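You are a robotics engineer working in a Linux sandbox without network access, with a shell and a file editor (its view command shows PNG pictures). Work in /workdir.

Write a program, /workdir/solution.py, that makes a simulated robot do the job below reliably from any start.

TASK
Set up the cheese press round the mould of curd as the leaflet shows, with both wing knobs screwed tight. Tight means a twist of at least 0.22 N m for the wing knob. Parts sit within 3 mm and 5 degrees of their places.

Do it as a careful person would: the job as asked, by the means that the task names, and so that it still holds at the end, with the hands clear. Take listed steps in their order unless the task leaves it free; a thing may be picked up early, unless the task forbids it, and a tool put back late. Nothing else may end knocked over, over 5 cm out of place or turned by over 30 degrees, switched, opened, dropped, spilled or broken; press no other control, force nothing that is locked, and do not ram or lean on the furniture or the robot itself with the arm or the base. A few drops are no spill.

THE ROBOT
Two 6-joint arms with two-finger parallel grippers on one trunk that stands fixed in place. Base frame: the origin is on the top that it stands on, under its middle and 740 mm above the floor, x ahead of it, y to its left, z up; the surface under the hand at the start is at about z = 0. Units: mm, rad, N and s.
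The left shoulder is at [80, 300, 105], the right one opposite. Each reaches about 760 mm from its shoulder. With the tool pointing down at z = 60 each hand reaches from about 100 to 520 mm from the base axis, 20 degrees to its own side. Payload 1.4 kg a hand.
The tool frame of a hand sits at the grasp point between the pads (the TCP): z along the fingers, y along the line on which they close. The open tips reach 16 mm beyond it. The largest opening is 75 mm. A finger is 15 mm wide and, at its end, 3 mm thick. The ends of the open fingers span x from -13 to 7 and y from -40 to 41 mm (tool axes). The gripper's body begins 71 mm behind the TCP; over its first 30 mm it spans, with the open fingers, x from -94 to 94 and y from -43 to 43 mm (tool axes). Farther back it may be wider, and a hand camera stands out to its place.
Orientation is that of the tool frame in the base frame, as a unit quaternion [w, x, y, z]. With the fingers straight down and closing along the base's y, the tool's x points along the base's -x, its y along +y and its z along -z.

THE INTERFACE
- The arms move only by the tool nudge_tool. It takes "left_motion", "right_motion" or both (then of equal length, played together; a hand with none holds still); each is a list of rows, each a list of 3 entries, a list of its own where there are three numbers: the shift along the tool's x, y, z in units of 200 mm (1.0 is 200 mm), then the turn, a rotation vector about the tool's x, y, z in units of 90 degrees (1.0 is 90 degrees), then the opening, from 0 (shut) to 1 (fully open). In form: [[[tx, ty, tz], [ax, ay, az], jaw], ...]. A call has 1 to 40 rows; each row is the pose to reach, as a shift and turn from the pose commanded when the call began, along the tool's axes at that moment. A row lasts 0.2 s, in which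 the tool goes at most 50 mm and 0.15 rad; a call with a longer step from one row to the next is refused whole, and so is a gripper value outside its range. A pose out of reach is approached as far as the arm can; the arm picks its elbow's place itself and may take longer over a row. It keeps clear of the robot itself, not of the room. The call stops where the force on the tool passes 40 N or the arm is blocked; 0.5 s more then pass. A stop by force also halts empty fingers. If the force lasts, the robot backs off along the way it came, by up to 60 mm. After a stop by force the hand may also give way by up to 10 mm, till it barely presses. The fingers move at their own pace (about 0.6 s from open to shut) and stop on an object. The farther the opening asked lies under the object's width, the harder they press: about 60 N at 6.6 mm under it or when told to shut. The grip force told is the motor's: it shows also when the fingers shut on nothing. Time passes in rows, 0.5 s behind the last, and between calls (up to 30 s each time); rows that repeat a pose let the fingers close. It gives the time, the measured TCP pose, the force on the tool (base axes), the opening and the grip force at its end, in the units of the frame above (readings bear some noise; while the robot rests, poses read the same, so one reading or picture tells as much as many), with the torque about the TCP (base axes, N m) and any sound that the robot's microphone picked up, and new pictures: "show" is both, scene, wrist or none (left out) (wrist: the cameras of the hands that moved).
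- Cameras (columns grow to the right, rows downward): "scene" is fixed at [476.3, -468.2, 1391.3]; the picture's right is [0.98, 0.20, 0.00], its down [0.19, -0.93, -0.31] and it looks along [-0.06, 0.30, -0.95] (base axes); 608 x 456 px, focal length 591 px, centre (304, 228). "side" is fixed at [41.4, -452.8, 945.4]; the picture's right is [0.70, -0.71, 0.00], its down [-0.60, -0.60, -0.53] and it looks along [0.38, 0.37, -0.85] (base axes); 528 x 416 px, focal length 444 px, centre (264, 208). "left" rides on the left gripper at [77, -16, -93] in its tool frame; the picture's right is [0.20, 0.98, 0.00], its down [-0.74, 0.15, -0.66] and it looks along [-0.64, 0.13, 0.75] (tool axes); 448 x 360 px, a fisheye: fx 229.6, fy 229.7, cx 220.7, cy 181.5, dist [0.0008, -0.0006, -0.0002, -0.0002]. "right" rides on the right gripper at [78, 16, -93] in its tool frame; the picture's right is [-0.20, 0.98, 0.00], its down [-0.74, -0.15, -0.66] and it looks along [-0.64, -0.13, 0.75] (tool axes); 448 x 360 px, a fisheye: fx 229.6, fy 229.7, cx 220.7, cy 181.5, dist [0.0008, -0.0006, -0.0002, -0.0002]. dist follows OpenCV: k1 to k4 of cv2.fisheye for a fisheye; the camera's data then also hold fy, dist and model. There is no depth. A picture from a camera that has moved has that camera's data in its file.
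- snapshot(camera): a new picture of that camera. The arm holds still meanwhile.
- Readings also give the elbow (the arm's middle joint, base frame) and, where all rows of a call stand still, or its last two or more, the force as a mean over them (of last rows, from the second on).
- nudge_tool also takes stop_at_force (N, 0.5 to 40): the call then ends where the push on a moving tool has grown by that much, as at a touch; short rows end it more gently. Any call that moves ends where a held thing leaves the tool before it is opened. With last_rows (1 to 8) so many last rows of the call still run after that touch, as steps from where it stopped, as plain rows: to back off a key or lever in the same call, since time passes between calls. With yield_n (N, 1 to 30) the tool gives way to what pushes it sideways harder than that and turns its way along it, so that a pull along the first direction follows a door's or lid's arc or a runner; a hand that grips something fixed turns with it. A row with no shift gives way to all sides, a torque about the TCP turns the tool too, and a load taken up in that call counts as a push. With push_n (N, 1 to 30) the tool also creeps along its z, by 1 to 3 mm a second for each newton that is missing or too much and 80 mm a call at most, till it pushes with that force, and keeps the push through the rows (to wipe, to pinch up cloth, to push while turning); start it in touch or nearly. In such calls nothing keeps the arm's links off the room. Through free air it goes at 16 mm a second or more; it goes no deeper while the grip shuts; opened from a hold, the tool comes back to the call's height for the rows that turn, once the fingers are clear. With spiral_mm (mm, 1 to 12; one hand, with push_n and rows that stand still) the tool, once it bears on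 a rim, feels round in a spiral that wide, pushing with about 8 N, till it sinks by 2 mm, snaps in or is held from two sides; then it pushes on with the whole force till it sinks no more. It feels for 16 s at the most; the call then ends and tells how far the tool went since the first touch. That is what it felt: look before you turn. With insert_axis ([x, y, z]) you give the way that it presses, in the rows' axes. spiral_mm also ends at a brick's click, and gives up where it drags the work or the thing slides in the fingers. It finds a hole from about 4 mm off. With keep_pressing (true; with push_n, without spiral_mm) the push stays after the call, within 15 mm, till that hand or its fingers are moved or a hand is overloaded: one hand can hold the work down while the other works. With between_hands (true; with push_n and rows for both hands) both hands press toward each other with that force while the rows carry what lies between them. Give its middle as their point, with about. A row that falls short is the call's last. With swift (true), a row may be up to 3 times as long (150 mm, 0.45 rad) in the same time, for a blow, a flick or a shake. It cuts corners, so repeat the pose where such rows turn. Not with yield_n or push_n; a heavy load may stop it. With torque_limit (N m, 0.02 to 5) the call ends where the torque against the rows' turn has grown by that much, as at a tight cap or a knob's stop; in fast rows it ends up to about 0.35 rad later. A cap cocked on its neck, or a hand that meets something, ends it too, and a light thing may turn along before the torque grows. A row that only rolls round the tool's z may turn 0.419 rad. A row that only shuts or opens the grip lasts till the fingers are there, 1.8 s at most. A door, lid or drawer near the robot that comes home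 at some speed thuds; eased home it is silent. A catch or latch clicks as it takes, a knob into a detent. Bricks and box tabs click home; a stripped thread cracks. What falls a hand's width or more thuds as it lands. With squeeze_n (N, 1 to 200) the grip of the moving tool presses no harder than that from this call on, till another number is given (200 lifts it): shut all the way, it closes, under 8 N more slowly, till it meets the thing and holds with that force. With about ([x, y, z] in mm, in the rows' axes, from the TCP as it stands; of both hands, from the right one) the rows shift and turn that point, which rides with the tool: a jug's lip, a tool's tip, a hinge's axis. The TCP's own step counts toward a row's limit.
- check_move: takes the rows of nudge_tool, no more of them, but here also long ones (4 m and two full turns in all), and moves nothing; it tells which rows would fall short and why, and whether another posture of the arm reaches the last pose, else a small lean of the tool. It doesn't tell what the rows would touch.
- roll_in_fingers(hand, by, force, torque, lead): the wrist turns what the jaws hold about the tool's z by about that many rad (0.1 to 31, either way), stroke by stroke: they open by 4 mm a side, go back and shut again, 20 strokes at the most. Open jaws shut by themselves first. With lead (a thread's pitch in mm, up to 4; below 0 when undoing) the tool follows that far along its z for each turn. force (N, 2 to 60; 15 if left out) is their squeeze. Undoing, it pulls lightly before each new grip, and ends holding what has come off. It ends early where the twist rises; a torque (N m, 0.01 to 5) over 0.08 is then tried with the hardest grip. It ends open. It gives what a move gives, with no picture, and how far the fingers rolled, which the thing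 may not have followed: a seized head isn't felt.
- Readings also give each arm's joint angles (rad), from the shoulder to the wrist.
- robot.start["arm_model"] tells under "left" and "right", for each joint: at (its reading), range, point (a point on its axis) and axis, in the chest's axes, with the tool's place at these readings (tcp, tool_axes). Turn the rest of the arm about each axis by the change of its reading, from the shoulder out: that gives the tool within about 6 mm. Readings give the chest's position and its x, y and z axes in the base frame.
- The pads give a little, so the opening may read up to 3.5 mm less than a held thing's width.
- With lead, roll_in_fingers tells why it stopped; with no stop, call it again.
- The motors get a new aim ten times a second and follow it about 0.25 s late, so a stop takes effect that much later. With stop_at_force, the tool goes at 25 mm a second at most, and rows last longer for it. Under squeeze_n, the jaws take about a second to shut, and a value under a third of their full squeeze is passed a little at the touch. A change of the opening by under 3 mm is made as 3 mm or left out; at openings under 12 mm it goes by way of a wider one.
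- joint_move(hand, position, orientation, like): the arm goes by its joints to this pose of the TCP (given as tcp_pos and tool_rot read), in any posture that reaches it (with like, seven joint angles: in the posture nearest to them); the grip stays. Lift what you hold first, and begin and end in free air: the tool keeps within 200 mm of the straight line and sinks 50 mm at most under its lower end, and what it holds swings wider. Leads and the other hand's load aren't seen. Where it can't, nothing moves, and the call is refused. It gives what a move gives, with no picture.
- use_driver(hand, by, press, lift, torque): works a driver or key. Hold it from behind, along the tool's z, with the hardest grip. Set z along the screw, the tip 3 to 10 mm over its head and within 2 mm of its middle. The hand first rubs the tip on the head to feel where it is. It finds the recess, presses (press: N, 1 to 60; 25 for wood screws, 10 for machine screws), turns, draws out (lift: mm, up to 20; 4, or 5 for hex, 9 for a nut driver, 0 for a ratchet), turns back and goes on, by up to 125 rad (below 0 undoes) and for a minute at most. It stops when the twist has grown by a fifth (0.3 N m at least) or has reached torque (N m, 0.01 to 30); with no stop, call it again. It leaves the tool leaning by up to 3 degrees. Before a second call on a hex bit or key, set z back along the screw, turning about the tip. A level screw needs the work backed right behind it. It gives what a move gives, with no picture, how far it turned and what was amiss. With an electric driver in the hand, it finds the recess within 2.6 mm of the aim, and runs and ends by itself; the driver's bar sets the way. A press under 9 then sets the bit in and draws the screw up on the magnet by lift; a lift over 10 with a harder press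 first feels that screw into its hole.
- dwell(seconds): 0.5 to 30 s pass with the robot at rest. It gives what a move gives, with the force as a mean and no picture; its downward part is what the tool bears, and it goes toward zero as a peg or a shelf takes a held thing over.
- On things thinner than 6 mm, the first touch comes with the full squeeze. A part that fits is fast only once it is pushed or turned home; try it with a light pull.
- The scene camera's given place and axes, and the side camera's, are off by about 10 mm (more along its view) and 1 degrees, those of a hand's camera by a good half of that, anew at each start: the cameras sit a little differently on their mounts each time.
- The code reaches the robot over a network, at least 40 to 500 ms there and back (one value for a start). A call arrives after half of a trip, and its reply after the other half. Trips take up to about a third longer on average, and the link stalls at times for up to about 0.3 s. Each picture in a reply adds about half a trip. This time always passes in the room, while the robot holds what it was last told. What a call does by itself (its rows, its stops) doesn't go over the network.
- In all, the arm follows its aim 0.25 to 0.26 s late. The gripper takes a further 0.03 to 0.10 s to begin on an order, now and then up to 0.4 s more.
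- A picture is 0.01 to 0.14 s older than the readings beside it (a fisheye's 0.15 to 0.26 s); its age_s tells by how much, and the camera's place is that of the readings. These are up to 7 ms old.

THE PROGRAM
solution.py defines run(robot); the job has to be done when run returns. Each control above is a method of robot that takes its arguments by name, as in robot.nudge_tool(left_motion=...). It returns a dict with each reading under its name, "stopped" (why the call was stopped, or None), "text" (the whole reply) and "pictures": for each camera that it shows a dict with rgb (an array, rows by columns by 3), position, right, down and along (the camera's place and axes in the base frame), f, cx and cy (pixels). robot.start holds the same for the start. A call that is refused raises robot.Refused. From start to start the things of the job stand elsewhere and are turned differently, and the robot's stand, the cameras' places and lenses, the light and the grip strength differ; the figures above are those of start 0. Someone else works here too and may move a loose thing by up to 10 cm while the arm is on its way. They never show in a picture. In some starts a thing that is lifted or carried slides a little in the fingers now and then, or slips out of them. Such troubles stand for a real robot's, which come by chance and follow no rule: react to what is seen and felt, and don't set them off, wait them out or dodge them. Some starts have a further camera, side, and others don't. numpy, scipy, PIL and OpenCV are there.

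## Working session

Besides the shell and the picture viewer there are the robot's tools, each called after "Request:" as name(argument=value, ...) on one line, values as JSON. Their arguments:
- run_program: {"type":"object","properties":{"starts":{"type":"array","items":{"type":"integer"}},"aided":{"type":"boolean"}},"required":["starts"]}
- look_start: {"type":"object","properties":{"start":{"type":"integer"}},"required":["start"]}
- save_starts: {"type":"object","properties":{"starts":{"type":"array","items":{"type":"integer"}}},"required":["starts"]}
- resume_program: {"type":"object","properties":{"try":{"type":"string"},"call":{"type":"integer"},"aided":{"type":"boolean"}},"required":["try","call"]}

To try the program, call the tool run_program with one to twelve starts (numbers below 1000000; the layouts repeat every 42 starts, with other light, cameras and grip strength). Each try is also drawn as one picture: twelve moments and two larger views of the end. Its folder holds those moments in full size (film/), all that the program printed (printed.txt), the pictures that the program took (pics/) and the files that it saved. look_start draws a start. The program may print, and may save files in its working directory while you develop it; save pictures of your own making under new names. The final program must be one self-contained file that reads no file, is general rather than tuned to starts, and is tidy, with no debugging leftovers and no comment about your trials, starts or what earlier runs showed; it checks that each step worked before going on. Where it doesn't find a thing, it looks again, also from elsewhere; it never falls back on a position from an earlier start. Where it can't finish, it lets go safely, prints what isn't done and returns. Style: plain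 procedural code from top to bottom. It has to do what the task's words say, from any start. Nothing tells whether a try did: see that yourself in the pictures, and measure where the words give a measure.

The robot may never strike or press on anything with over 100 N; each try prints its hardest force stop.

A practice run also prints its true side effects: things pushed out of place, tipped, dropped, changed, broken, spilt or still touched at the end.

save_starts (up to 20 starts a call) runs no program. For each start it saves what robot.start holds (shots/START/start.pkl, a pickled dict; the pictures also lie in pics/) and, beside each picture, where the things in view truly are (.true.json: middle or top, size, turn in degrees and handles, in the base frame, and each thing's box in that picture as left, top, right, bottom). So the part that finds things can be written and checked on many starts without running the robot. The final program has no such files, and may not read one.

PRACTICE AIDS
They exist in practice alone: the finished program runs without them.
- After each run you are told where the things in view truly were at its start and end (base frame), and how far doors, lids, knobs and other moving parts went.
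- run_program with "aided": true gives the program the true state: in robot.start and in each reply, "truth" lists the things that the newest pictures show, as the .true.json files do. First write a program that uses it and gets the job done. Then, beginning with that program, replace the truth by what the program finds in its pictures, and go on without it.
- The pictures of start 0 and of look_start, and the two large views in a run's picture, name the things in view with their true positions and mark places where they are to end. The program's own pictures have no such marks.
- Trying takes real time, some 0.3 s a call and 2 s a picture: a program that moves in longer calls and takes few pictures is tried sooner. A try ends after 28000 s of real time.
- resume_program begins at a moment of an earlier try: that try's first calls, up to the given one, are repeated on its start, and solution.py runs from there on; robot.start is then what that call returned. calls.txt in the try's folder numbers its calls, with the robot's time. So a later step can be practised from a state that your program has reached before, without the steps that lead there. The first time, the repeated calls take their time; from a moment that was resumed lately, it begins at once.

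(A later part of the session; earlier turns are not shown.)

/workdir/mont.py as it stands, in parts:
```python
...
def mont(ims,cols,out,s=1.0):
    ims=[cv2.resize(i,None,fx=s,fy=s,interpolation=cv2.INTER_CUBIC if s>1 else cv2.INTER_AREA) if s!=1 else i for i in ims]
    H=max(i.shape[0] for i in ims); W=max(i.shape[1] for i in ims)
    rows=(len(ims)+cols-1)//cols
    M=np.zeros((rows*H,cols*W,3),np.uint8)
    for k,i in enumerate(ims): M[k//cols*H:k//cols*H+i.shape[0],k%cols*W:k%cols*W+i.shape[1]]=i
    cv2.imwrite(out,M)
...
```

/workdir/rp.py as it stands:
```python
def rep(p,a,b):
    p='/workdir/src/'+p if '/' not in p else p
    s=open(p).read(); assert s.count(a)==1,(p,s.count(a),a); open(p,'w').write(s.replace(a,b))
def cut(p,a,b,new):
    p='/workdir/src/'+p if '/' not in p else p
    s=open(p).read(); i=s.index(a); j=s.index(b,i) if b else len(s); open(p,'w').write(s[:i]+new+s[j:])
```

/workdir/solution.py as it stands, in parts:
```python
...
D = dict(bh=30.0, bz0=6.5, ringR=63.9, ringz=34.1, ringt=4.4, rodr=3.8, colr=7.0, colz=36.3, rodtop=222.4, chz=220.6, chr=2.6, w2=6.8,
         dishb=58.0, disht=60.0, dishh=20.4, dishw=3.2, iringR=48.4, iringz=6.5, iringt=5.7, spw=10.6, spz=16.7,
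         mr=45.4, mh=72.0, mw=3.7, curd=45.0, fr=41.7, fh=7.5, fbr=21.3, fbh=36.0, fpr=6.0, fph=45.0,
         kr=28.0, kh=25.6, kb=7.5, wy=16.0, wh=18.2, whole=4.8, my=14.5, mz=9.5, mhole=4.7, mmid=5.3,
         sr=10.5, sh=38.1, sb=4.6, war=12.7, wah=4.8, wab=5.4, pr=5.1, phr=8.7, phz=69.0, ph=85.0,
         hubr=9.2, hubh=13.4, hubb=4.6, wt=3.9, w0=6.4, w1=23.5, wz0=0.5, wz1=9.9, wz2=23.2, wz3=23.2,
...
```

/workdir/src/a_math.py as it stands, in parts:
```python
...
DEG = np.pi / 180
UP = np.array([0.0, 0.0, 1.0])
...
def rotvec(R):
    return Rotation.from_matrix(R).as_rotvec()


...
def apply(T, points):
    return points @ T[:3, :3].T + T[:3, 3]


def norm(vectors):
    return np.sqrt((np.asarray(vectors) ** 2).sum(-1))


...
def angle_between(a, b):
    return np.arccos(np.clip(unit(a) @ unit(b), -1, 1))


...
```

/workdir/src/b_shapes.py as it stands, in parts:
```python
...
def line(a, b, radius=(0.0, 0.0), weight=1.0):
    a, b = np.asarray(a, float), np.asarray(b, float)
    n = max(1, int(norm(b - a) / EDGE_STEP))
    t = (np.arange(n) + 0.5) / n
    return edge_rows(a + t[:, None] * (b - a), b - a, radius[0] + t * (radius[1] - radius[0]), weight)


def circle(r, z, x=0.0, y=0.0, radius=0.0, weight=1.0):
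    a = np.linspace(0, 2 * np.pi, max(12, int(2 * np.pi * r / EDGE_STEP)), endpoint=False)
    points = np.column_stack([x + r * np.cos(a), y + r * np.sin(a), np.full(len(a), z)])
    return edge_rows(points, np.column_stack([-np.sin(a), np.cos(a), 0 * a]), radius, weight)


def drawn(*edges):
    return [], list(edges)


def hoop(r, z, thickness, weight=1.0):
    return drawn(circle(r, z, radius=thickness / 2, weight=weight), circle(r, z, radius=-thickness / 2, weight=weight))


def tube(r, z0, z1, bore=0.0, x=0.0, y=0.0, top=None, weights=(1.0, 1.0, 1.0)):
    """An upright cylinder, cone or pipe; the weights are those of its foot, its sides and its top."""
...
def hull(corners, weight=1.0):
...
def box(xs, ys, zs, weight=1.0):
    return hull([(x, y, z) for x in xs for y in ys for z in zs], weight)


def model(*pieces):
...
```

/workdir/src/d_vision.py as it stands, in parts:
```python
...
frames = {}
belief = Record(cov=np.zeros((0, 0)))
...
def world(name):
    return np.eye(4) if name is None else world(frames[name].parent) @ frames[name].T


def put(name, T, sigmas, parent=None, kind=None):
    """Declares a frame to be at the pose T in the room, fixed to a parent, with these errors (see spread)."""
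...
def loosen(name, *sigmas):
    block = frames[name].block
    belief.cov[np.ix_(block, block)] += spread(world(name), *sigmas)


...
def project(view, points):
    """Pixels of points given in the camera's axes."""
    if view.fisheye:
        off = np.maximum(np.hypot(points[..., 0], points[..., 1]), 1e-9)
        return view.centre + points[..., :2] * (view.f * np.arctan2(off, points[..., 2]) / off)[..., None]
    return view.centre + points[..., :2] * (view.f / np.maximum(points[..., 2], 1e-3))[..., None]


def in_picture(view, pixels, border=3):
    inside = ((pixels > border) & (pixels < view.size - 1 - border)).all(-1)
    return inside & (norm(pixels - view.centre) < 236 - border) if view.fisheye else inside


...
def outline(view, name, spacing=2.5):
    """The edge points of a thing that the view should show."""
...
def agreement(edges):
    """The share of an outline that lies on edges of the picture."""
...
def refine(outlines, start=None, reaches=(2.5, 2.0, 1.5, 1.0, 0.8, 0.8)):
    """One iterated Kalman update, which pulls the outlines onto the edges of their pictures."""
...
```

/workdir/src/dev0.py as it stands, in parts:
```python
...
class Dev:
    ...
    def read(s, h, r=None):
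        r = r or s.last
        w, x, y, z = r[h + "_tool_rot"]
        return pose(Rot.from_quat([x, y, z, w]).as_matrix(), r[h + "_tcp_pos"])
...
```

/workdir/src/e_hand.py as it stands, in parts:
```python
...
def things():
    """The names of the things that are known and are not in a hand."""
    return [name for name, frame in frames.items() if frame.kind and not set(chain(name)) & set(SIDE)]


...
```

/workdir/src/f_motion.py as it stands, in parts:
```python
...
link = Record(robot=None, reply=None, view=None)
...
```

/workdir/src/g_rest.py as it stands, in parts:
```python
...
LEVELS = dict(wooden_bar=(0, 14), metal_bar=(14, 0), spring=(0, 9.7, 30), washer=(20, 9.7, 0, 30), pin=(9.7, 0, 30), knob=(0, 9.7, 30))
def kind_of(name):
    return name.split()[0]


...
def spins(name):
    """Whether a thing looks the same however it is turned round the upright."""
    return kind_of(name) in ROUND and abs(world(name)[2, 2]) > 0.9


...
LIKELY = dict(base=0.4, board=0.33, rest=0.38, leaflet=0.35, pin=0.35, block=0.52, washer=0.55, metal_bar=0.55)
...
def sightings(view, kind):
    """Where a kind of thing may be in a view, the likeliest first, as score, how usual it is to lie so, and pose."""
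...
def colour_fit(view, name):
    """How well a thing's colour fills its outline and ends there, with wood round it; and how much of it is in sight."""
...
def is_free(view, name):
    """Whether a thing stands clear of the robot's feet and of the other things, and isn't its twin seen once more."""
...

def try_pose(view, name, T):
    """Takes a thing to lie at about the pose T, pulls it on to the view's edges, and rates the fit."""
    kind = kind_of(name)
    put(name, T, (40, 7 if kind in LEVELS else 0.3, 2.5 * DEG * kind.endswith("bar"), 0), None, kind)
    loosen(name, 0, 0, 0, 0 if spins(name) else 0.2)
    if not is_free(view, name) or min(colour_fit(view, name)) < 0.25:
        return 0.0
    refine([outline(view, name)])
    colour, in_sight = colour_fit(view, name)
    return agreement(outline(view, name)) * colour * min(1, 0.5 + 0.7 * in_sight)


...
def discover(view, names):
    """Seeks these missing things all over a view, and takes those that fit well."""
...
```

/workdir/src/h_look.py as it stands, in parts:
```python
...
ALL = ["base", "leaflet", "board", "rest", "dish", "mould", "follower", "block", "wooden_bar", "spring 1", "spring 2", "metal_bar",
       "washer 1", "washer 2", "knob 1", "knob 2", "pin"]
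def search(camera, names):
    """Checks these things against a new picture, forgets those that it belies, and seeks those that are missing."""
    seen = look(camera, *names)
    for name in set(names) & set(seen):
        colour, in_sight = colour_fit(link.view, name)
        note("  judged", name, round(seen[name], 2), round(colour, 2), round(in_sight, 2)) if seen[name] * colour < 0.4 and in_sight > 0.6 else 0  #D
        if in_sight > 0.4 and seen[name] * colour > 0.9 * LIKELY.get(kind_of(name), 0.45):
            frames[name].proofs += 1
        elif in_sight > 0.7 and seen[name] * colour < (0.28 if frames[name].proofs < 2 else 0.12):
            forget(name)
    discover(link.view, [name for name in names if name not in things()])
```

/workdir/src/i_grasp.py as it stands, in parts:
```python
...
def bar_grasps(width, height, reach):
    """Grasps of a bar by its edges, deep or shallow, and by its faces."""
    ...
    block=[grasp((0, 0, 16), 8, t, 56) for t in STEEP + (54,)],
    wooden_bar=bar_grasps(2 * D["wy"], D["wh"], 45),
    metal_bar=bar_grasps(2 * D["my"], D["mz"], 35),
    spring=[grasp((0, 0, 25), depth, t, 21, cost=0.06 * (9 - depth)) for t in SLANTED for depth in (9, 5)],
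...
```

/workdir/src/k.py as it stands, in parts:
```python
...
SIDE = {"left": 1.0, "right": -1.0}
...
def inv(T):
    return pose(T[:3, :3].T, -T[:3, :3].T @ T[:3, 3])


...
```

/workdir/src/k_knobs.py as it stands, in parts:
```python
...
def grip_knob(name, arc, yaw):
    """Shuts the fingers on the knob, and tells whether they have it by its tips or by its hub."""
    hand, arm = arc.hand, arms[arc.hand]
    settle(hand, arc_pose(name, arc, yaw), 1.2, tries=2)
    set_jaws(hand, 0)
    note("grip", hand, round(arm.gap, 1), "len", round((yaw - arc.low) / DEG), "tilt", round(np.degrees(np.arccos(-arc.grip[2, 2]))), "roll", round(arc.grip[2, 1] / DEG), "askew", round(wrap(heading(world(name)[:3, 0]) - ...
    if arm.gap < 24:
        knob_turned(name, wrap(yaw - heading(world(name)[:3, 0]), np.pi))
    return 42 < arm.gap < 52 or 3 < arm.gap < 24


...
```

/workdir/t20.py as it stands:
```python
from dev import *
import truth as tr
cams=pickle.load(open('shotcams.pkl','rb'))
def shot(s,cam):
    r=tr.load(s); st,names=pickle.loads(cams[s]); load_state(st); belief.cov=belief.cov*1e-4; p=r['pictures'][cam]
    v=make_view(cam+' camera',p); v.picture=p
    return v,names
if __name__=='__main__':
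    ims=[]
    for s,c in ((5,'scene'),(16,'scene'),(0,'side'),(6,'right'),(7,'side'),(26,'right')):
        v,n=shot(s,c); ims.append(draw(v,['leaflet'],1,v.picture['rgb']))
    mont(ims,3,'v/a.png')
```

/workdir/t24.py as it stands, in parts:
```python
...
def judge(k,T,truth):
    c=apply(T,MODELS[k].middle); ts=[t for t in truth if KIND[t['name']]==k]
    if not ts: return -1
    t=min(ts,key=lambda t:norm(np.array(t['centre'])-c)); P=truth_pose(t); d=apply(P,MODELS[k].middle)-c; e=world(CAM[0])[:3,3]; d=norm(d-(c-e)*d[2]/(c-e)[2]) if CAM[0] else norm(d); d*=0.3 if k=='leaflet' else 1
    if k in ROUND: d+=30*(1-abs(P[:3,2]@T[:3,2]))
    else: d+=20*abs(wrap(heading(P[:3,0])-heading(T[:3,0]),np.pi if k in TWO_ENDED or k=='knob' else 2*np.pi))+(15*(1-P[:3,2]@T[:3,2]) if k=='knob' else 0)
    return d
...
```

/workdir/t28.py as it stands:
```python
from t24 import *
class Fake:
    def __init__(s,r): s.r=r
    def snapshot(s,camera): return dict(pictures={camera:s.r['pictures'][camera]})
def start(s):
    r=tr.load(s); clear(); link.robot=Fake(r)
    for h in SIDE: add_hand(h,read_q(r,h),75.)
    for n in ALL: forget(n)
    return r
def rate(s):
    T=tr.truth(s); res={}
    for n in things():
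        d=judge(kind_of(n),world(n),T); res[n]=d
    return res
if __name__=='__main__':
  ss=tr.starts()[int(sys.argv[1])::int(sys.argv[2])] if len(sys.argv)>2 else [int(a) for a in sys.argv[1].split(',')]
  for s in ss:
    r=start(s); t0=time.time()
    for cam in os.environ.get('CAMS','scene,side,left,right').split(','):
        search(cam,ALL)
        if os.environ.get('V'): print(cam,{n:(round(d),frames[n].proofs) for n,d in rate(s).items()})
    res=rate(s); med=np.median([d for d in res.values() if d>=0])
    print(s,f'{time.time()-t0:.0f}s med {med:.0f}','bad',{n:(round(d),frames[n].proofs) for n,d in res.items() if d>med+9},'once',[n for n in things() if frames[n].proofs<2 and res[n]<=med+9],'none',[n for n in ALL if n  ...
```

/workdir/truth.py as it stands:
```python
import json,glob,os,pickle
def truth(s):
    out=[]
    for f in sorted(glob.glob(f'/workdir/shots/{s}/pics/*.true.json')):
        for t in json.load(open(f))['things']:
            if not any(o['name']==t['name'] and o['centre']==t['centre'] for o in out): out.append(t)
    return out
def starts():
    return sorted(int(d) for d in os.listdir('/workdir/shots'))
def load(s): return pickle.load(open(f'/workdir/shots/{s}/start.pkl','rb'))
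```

```bash
cd /workdir && cat t24.py | head -20; cat > t30.py <<'E'
from t28 import *
s=int(sys.argv[1]); r=start(s); cam=sys.argv[2]
tp=try_pose
def try2(view,name,T):
    c0=world(view.camera); x=tp(view,name,T)
    if frames[name].proofs: print(name,round(x,2),'d',round(judge(kind_of(name),world(name),tr.truth(s))),'cam',(world(view.camera)-c0)[:3,3],(rotvec(world(view.camera)[:3,:3]@c0[:3,:3].T)/DEG), 'free',is_free(view,name),np.round(colour_fit(view,name),2))
    return x
discover.__globals__['try_pose']=try2
search(cam,ALL)
print([(k,round(a,2)) for _,a,k,T in sorted(link.view.offers,key=lambda o:-o[0])[:25]])
E
OMP_NUM_THREADS=1 python3 t30.py 4 scene
```

```text
from t20 import *
NAMES=['base','leaflet','board','rest','dish','mould','follower','block','wooden_bar','metal_bar','spring 1','spring 2','washer 1','washer 2','knob 1','knob 2','pin']
CAM=[None]
def judge(k,T,truth):
    c=apply(T,MODELS[k].middle); ts=[t for t in truth if KIND[t['name']]==k]
    if not ts: return -1
    t=min(ts,key=lambda t:norm(np.array(t['centre'])-c)); P=truth_pose(t); d=apply(P,MODELS[k].middle)-c; e=world(CAM[0])[:3,3]; d=norm(d-(c-e)*d[2]/(c-e)[2]) if CAM[0] else norm(d); d*=0.3 if k=='leaflet' else 1
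    if k in ROUND: d+=30*(1-abs(P[:3,2]@T[:3,2]))
    else: d+=20*abs(wrap(heading(P[:3,0])-heading(T[:3,0]),np.pi if k in TWO_ENDED or k=='knob' else 2*np.pi))+(15*(1-P[:3,2]@T[:3,2]) if k=='knob' else 0)
    return d
if __name__=='__main__':
  R=[]
  for s in map(int,sys.argv[1].split(',')):
    for cam in sys.argv[2].split(','):
        v,names=shot(s,cam); CAM[0]=v.camera; vis={n:colour_fit(v,n)[1] for n in names}; vis={n:a for n,a in vis.items() if shown(v,n)}
        for n in names: frames[n].kind=None
        t0=time.time(); discover(v,NAMES); dt=time.time()-t0; T=tr.truth(s)
        res={n:judge(kind_of(n),world(n),T) for n in things()}
        R+=[(s,cam,k,r,sc,judge(k,P,T)) for r,k,P,sc in v.offers]
        ok=[kind_of(n) for n,d in res.items() if d<12]; miss=[]
metal_bar 1.04 d 10 cam [ 0.01  0.08 -3.83] [-0.    0.07  0.  ] free True [1.1 1. ]
mould 0.73 d 39 cam [-5.3   3.1   4.29] [-1.16 -2.2  -0.01] free True [1.1 1. ]
spring 1 0.0 d 13 cam [0. 0. 0.] [0. 0. 0.] free True [-0.  1.]
base 0.09 d 17 cam [ 1.21 -1.3  -2.11] [0.34 0.22 0.01] free True [0.63 1.  ]
washer 1 0.0 d 8 cam [0. 0. 0.] [0. 0. 0.] free True [-0.  1.]
spring 1 0.0 d 10 cam [0. 0. 0.] [0. 0. 0.] free True [0. 1.]
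washer 1 0.0 d 8 cam [0. 0. 0.] [0. 0. 0.] free True [-0.  1.]
follower 0.0 d 12 cam [0. 0. 0.] [0. 0. 0.] free True [0.2 1. ]
block 0.0 d 13 cam [0. 0. 0.] [0. 0. 0.] free True [-0.28  1.  ]
dish 0.04 d 11 cam [-0.13 -0.15  0.61] [0.08 0.   0.07] free True [0.44 1.  ]
wooden_bar 0.0 d 16 cam [0. 0. 0.] [0. 0. 0.] free True [0.02 1.  ]
washer 1 0.0 d 12 cam [0. 0. 0.] [0. 0. 0.] free True [-0.  1.]
washer 1 0.0 d 21 cam [0. 0. 0.] [0. 0. 0.] free True [-0.  1.]
washer 1 0.0 d 12 cam [0. 0. 0.] [0. 0. 0.] free True [-0.  1.]
washer 1 0.0 d 20 cam [0. 0. 0.] [0. 0. 0.] free True [-0.  1.]
pin 0.0 d 11 cam [0. 0. 0.] [0. 0. 0.] free True [0.01 1.  ]
board 0.06 d 10 cam [ 0.37  0.09 -0.39] [ 0.01  0.03 -0.01] free True [0.3 1. ]
wooden_bar 0.0 d 9 cam [0. 0. 0.] [0. 0. 0.] free True [0.03 1.  ]
knob 1 0.0 d 12 cam [0. 0. 0.] [0. 0. 0.] free True [-0.  1.]
leaflet 0.12 d 69 cam [ 2.85 -0.45  1.25] [0.13 0.72 0.07] free True [0.58 0.86]
wooden_bar 0.0 d 21 cam [0. 0. 0.] [0. 0. 0.] free True [0.08 1.  ]
wooden_bar 0.0 d 38 cam [0. 0. 0.] [0. 0. 0.] free True [-0.01  1.  ]
knob 1 0.0 d 10 cam [0. 0. 0.] [0. 0. 0.] free True [0.   0.75]
board 0.08 d 308 cam [ 0.45  0.22 -0.9 ] [-0.03  0.05  0.03] free True [0.48 1.  ]
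pin 0.0 d 101 cam [0. 0. 0.] [0. 0. 0.] free True [0.01 1.  ]
pin 0.0 d 71 cam [0. 0. 0.] [0. 0. 0.] free True [-0.  1.]
[('metal_bar', 1.04), ('metal_bar', 1.04), ('mould', 0.92), ('spring', np.float32(0.99)), ('base', 0.79), ('washer', 1.0), ('metal_bar', 0.79), ('spring', np.float32(0.92)), ('washer', 0.97), ('follower', 0.85), ('block', 0.88), ('dish', 0.78), ('metal_bar', np.float32(0.73)), ('wooden_bar', np.float32(0.72)), ('washer', 0.99), ('metal_bar', 0.8), ('metal_bar', 0.8), ('washer', 0.98), ('washer', 0.96), ('washer', 0.94), ('pin', 0.73), ('board', np.float32(0.64)), ('wooden_bar', np.float32(0.71)), ('knob', 0.66), ('leaflet', 0.49)]
```

```bash
cd /workdir && cp -r src src_ctx7 && mkdir -p old && mv src/dev0.py src/e[0-9].py src/k.py old/ && cat > src/c_models.py <<'E'


# ---------------------------------------------------------------- the parts and the hand
# Each part's frame lies in the middle of its foot, as it stands in the press.

ROD_X, ROD_TOP, PLATE_TOP, RING_TOP = 95.0, 222.4, 30.0, 37.1
DISH_FLOOR, CURD_TOP, FOLLOWER_BOSS = 4.0, 45.0, 36.0
FINGER = np.array([  # z, then the front and back x, then the inner and outer y
    (16, 5.1, -5.4, 0.15, 2.55), (13, 5.0, -8.3, 0.1, 3.15), (0, 5.0, -20, 0.3, 5.2), (-20, 5.2, -38, 1.5, 10.65),
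    (-38, 5.15, -55.2, 2.65, 18.5), (-52, 4.7, -91, 3.6, 24.7), (-62, 4, -91, 4.6, 25.1)])
WING = [(6.4, 0.5), (6.4, 23.2), (23.5, 23.2), (23.5, 9.9), (6.8, 0.5)]


def finger(side):
    rings = [[(x, side * y, z) for x in (front, back) for y in (inner, outer)] for z, front, back, inner, outer in FINGER]
    ridges = [line(a, b) for k in range(5) for a, b in list(zip(rings[k], rings[k + 1]))[:4 if k < 4 else 2]]
    end = [line(rings[0][i], rings[0][j]) for i, j in ((0, 1), (1, 3), (3, 2), (2, 0))]
    return model(drawn(*ridges, *end), *[hull(sum(rings[i:j + 1], []), 0) for i, j in ((0, 2), (2, 3), (3, 4), (4, 6))])


def rod(x):
    return [tube(3.8, PLATE_TOP, ROD_TOP - 1.8, x=x, weights=(0, 1, 0)), tube(3.8, ROD_TOP - 1.8, ROD_TOP, x=x, top=2.6, weights=(0, 1, 1)),
            tube(7, PLATE_TOP, 36.3, x=x, weights=(0.5, 0.5, 0.5))]


def pegs(x):
    return [tube(7.5, 9.7, 20, x=x, y=-28), tube(3.5, 20, 26, x=x, y=-28), tube(3.5, 9.7, 26, x=x, y=28.2)]


def bar(half_width, height, holes):
    return model(box((-115, 115), (-half_width, half_width), (0, height)), drawn(*[circle(r, z, x) for x, r in holes for z in (0, height)]))


SPOUT = [box((-9.5, 9.5), (-76.5, -59), (16.3, 17.2), 0.7), *[box((9.5 * s, 10.4 * s), (-76.5, -59), (16.3, 20.1), 0.7) for s in (-1, 1)]]
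MODELS = dict(
    base=model(box((-125, 125), (-75, 75), (6.5, PLATE_TOP), 0.6), hoop(63.9, 34.1, 4.4), *rod(-ROD_X), *rod(ROD_X)),
    dish=model(tube(58.7, 0, 19.8, 55.5, top=60), tube(57.7, 0, DISH_FLOOR, weights=(0, 0, 0)), hoop(48.4, 6.1, 5.7, 0.5), *SPOUT),
    mould=model(tube(45.4, 0, 72, 41.7), tube(41.7, 0, CURD_TOP, weights=(0, 0, 0.3))),
    follower=model(tube(41.7, 0, 7.5), tube(21.3, 7.5, FOLLOWER_BOSS), tube(6, FOLLOWER_BOSS, 45, weights=(0.5, 0.5, 0.5))),
    block=model(tube(28, 0, 25.6, 7.5)),
    wooden_bar=bar(16, 18.2, [(-ROD_X, 4.8), (ROD_X, 4.8)]),
    metal_bar=bar(14.5, 9.5, [(-ROD_X, 4.7), (0, 5.3), (ROD_X, 4.7)]),
    spring=model(tube(10.5, 0, 38.1, 4.6)),
    washer=model(tube(12.7, 0, 4.8, 5.4)),
    pin=model(tube(5.1, 0, 69), tube(8.7, 69, 85)),
    knob=model(tube(9.2, 0, 13.4, 4.6), *[hull([(s * x, y, z) for x, z in WING for y in (-3.9, 3.9)]) for s in (-1, 1)]),
    board=model(box((-100, 100), (-55, 55), (0, 9.7)), tube(11.8, 9.7, 35, 5.5, 75, 28.2), *pegs(-75), *pegs(-25)),
    rest=model(*[box((x - 6.5, x + 6.5), (-54, 54), (0, 13.5)) for x in (-54, 54)], box((-54, 54), (-8, 8), (0, 5))),
    leaflet=model(hull([(x, y, z) for x in (-210, 210) for y, z in ((-96, 0), (96, 0), (39, 265))])),
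    finger_a=finger(1),
    finger_b=finger(-1),
    palm=model(box((-96, 4), (-44, 44), (-82, -62.5), 0), tube(28, -190, -82, x=-44, weights=(0, 0, 0))),
)
HEIGHT = {kind: shape.corners[:, 2].max() for kind, shape in MODELS.items()}
E
python3 - <<'E'
from rp import *
rep('src/i_grasp.py','bar_grasps(2 * D["wy"], D["wh"], 45)','bar_grasps(32, HEIGHT["wooden_bar"], 45)')
rep('src/i_grasp.py','bar_grasps(2 * D["my"], D["mz"], 35)','bar_grasps(29, HEIGHT["metal_bar"], 35)')
rep('src/i_grasp.py','D["sh"]','HEIGHT["spring"]')
s=open('src/k_knobs.py').read().replace('D["wah"]','HEIGHT["washer"]'); open('src/k_knobs.py','w').write(s)
s=open('src/g_rest.py').read()
a=s.index('def try_pose'); 
s=s[:a]+'''def suppose(name, T):
    """Takes a thing to lie somewhere near the pose T."""
    kind = kind_of(name)
    put(name, T, (40, 7 if kind in LEVELS else 0.3, 2.5 * DEG * kind.endswith("bar"), 0), None, kind)
    loosen(name, 0, 0, 0, 0 if spins(name) else 0.2)


def forget(name):
    put(name, np.eye(4), (0, 0, 0, 0))
    frames[name].proofs = 0


def try_pose(view, name, T):
    """Pulls a thing from the pose T on to the view's edges, with all else held still, and rates the fit."""
    cov, belief.cov = belief.cov, np.zeros_like(belief.cov)
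    suppose(name, T)
    rating = 0.0
    if is_free(view, name) and min(colour_fit(view, name)) > 0.25:
        refine([outline(view, name)])
        colour, in_sight = colour_fit(view, name)
        rating = agreement(outline(view, name)) * colour * min(1, 0.5 + 0.7 * in_sight)
    belief.cov = cov
    return rating


def discover(view, names):
    """Seeks these missing things all over a view, and takes those that fit well."""
    offers = []
    for kind, name in {kind_of(name): name for name in names}.items():
        tried = 0
        for score, usual, T in sightings(view, kind):
            if score > 0.2 and tried < 8:
                rating = try_pose(view, name, T)
                tried += rating > 0
                offers.append((rating * usual * MODELS[kind].radius ** 0.1, rating, kind, world(name)))
        forget(name)
    view.offers = offers  #D
    for _, rating, kind, T in sorted(offers, key=lambda offer: -offer[0]):
        name = next((name for name in names if kind_of(name) == kind and name not in things()), None)
        if name and rating > 0.8 * LIKELY.get(kind, 0.45):
            if try_pose(view, name, T) > LIKELY.get(kind, 0.45):
                suppose(name, world(name))
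                frames[name].proofs = 1
            else:
                forget(name)
    refine([outline(view, name) for name in names if name in things()], reaches=(1.0, 0.8, 0.8))
'''
open('src/g_rest.py','w').write(s)
rep('src/h_look.py','''        elif in_sight > 0.7 and seen[name]''','''        elif in_sight > 0.7 and fair and seen[name]''')
rep('src/h_look.py','''        colour, in_sight = colour_fit(link.view, name)
''','''        colour, in_sight = colour_fit(link.view, name)
        sight_line = apply(inv(world(link.view.camera)) @ world(name), MODELS[kind_of(name)].middle)
        fair = camera not in SIDE or (norm(sight_line) < 400 and angle_between(sight_line, UP) < 40 * DEG)
''')
E
cat > /tmp/run28.sh <<'E'
cd /workdir; export OMP_NUM_THREADS=1 OPENBLAS_NUM_THREADS=1
python3 t28.py 0 2 > o0.txt 2>&1 & python3 t28.py 1 2 > o1.txt 2>&1; wait
cat o0.txt o1.txt | sort -n | tr -d "'" | sed 's/_bar//g'
E
timeout 570 bash /tmp/run28.sh
```

```text
0 11s med 16 bad {} once [] none [mould]
1 10s med 9 bad {leaflet: (82, 1)} once [mould, wooden, washer 1] none []
2 11s med 6 bad {} once [] none [rest]
3 12s med 5 bad {wooden: (730, 1)} once [] none [rest]
4 10s med 5 bad {leaflet: (64, 2)} once [] none [rest]
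5 15s med 15 bad {dish: (26, 2)} once [knob 1] none [wooden]
6 12s med 10 bad {} once [dish, spring 2, knob 1, pin] none []
7 11s med 10 bad {leaflet: (113, 1)} once [board, wooden, spring 1, metal, washer 1, knob 2] none [rest]
8 14s med 7 bad {} once [wooden, spring 2, pin] none [rest]
9 14s med 4 bad {board: (68, 3)} once [mould, spring 2] none [washer 2, knob 2]
10 10s med 7 bad {} once [rest, knob 1] none []
11 11s med 10 bad {} once [mould] none []
12 14s med 6 bad {} once [rest, metal] none [wooden]
13 11s med 4 bad {} once [washer 1] none [rest]
14 10s med 10 bad {} once [leaflet, block, spring 1, knob 2] none []
15 12s med 8 bad {} once [wooden, spring 2, washer 1, washer 2] none [rest]
16 12s med 14 bad {dish: (33, 2)} once [leaflet, follower, knob 2] none []
17 13s med 6 bad {washer 1: (18, 1)} once [leaflet, mould, washer 2] none [board]
19 10s med 8 bad {leaflet: (67, 2)} once [mould] none []
21 12s med 9 bad {leaflet: (65, 2)} once [] none [rest]
22 14s med 5 bad {} once [rest] none [wooden]
23 12s med 11 bad {} once [leaflet, mould, knob 2] none [rest]
24 15s med 13 bad {} once [block, wooden] none [rest, knob 2]
25 16s med 5 bad {} once [metal, knob 2] none [rest, wooden]
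26 12s med 13 bad {} once [leaflet, spring 1, spring 2] none []
27 10s med 7 bad {} once [wooden, knob 2] none [rest]
28 15s med 11 bad {} once [rest] none [leaflet, wooden]
29 11s med 8 bad {dish: (45, 2)} once [] none [rest]
30 13s med 9 bad {} once [leaflet] none [rest, block]
32 14s med 8 bad {} once [washer 2, pin] none [wooden]
33 13s med 9 bad {wooden: (47, 1)} once [leaflet, mould, knob 2] none [rest, block]
34 13s med 4 bad {leaflet: (30, 2)} once [dish, block, spring 1, washer 2, knob 2] none [rest]
35 11s med 7 bad {} once [leaflet, knob 1] none []
36 13s med 7 bad {leaflet: (85, 1), spring 2: (44, 1)} once [block] none [rest]
37 12s med 10 bad {leaflet: (63, 2)} once [rest, wooden, metal] none []
38 12s med 6 bad {} once [] none [rest]
39 11s med 13 bad {} once [leaflet, mould, washer 2] none [rest]
40 14s med 9 bad {wooden: (849, 1)} once [leaflet, pin] none [rest]
41 11s med 16 bad {dish: (66, 3)} once [mould, follower, wooden] none [rest]
42 12s med 7 bad {pin: (47, 1)} once [leaflet, knob 2] none []
43 10s med 6 bad {leaflet: (65, 1), dish: (18, 2)} once [mould, washer 1, knob 1] none []
44 10s med 8 bad {} once [wooden, knob 1] none [rest]
60 13s med 3 bad {} once [wooden] none [rest, pin]
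```

```bash
cd /workdir && cat > t31.py <<'E'
from t20 import *
out=[];ims=[]
for s in tr.starts():
    t=[t for t in tr.truth(s) if t['name']=='leaflet']
    if t: t=t[0]; out.append((round(t['centre'][1]),round(t['yaw'])))
print(sorted(out))
for s in tr.starts():
    best=None
    for cam in ('left','right','scene','side'):
        v,n=shot(s,cam)
        if 'leaflet' not in n: continue
        u,w=np.meshgrid(np.linspace(-210,210,380),np.linspace(1,0,270))
        P=np.stack([u,-96+135*w,265*w],-1)
        px=project(v,apply(inv(world(v.camera))@world('leaflet'),P)).astype(np.float32)
        ok=in_picture(v,px); area=cv2.contourArea(px[[0,0,-1,-1],[0,-1,-1,0]])*ok.mean()**6
        if best is None or area>best[0]: best=area,cv2.remap(v.picture['rgb'],px,None,cv2.INTER_CUBIC)[...,::-1].copy(),s
    if best: ims.append(best)
ims.sort(key=lambda b:-b[0]); print([b[2] for b in ims[:12]])
mont([b[1] for b in ims[:12]],4,'v/a.png')
E
OMP_NUM_THREADS=1 python3 t31.py
```

```text
[(-433, -94), (-411, -89), (-411, -89), (-378, -86), (-366, -93), (-318, -87), (-292, -91), (-281, -92), (-279, -86), (-279, -86), (-261, -89), (-260, -98), (-251, -90), (-243, -91), (-243, -91), (-222, -84), (-221, -90), (-216, -89), (-197, -99), (-190, -93), (-187, -90), (-183, -89), (-181, -85), (-172, -93), (-156, -93), (-124, -89), (-91, -87), (-69, -92)]
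[26, 9, 8, 10, 42, 36, 0, 38, 37, 35, 11, 43]
```

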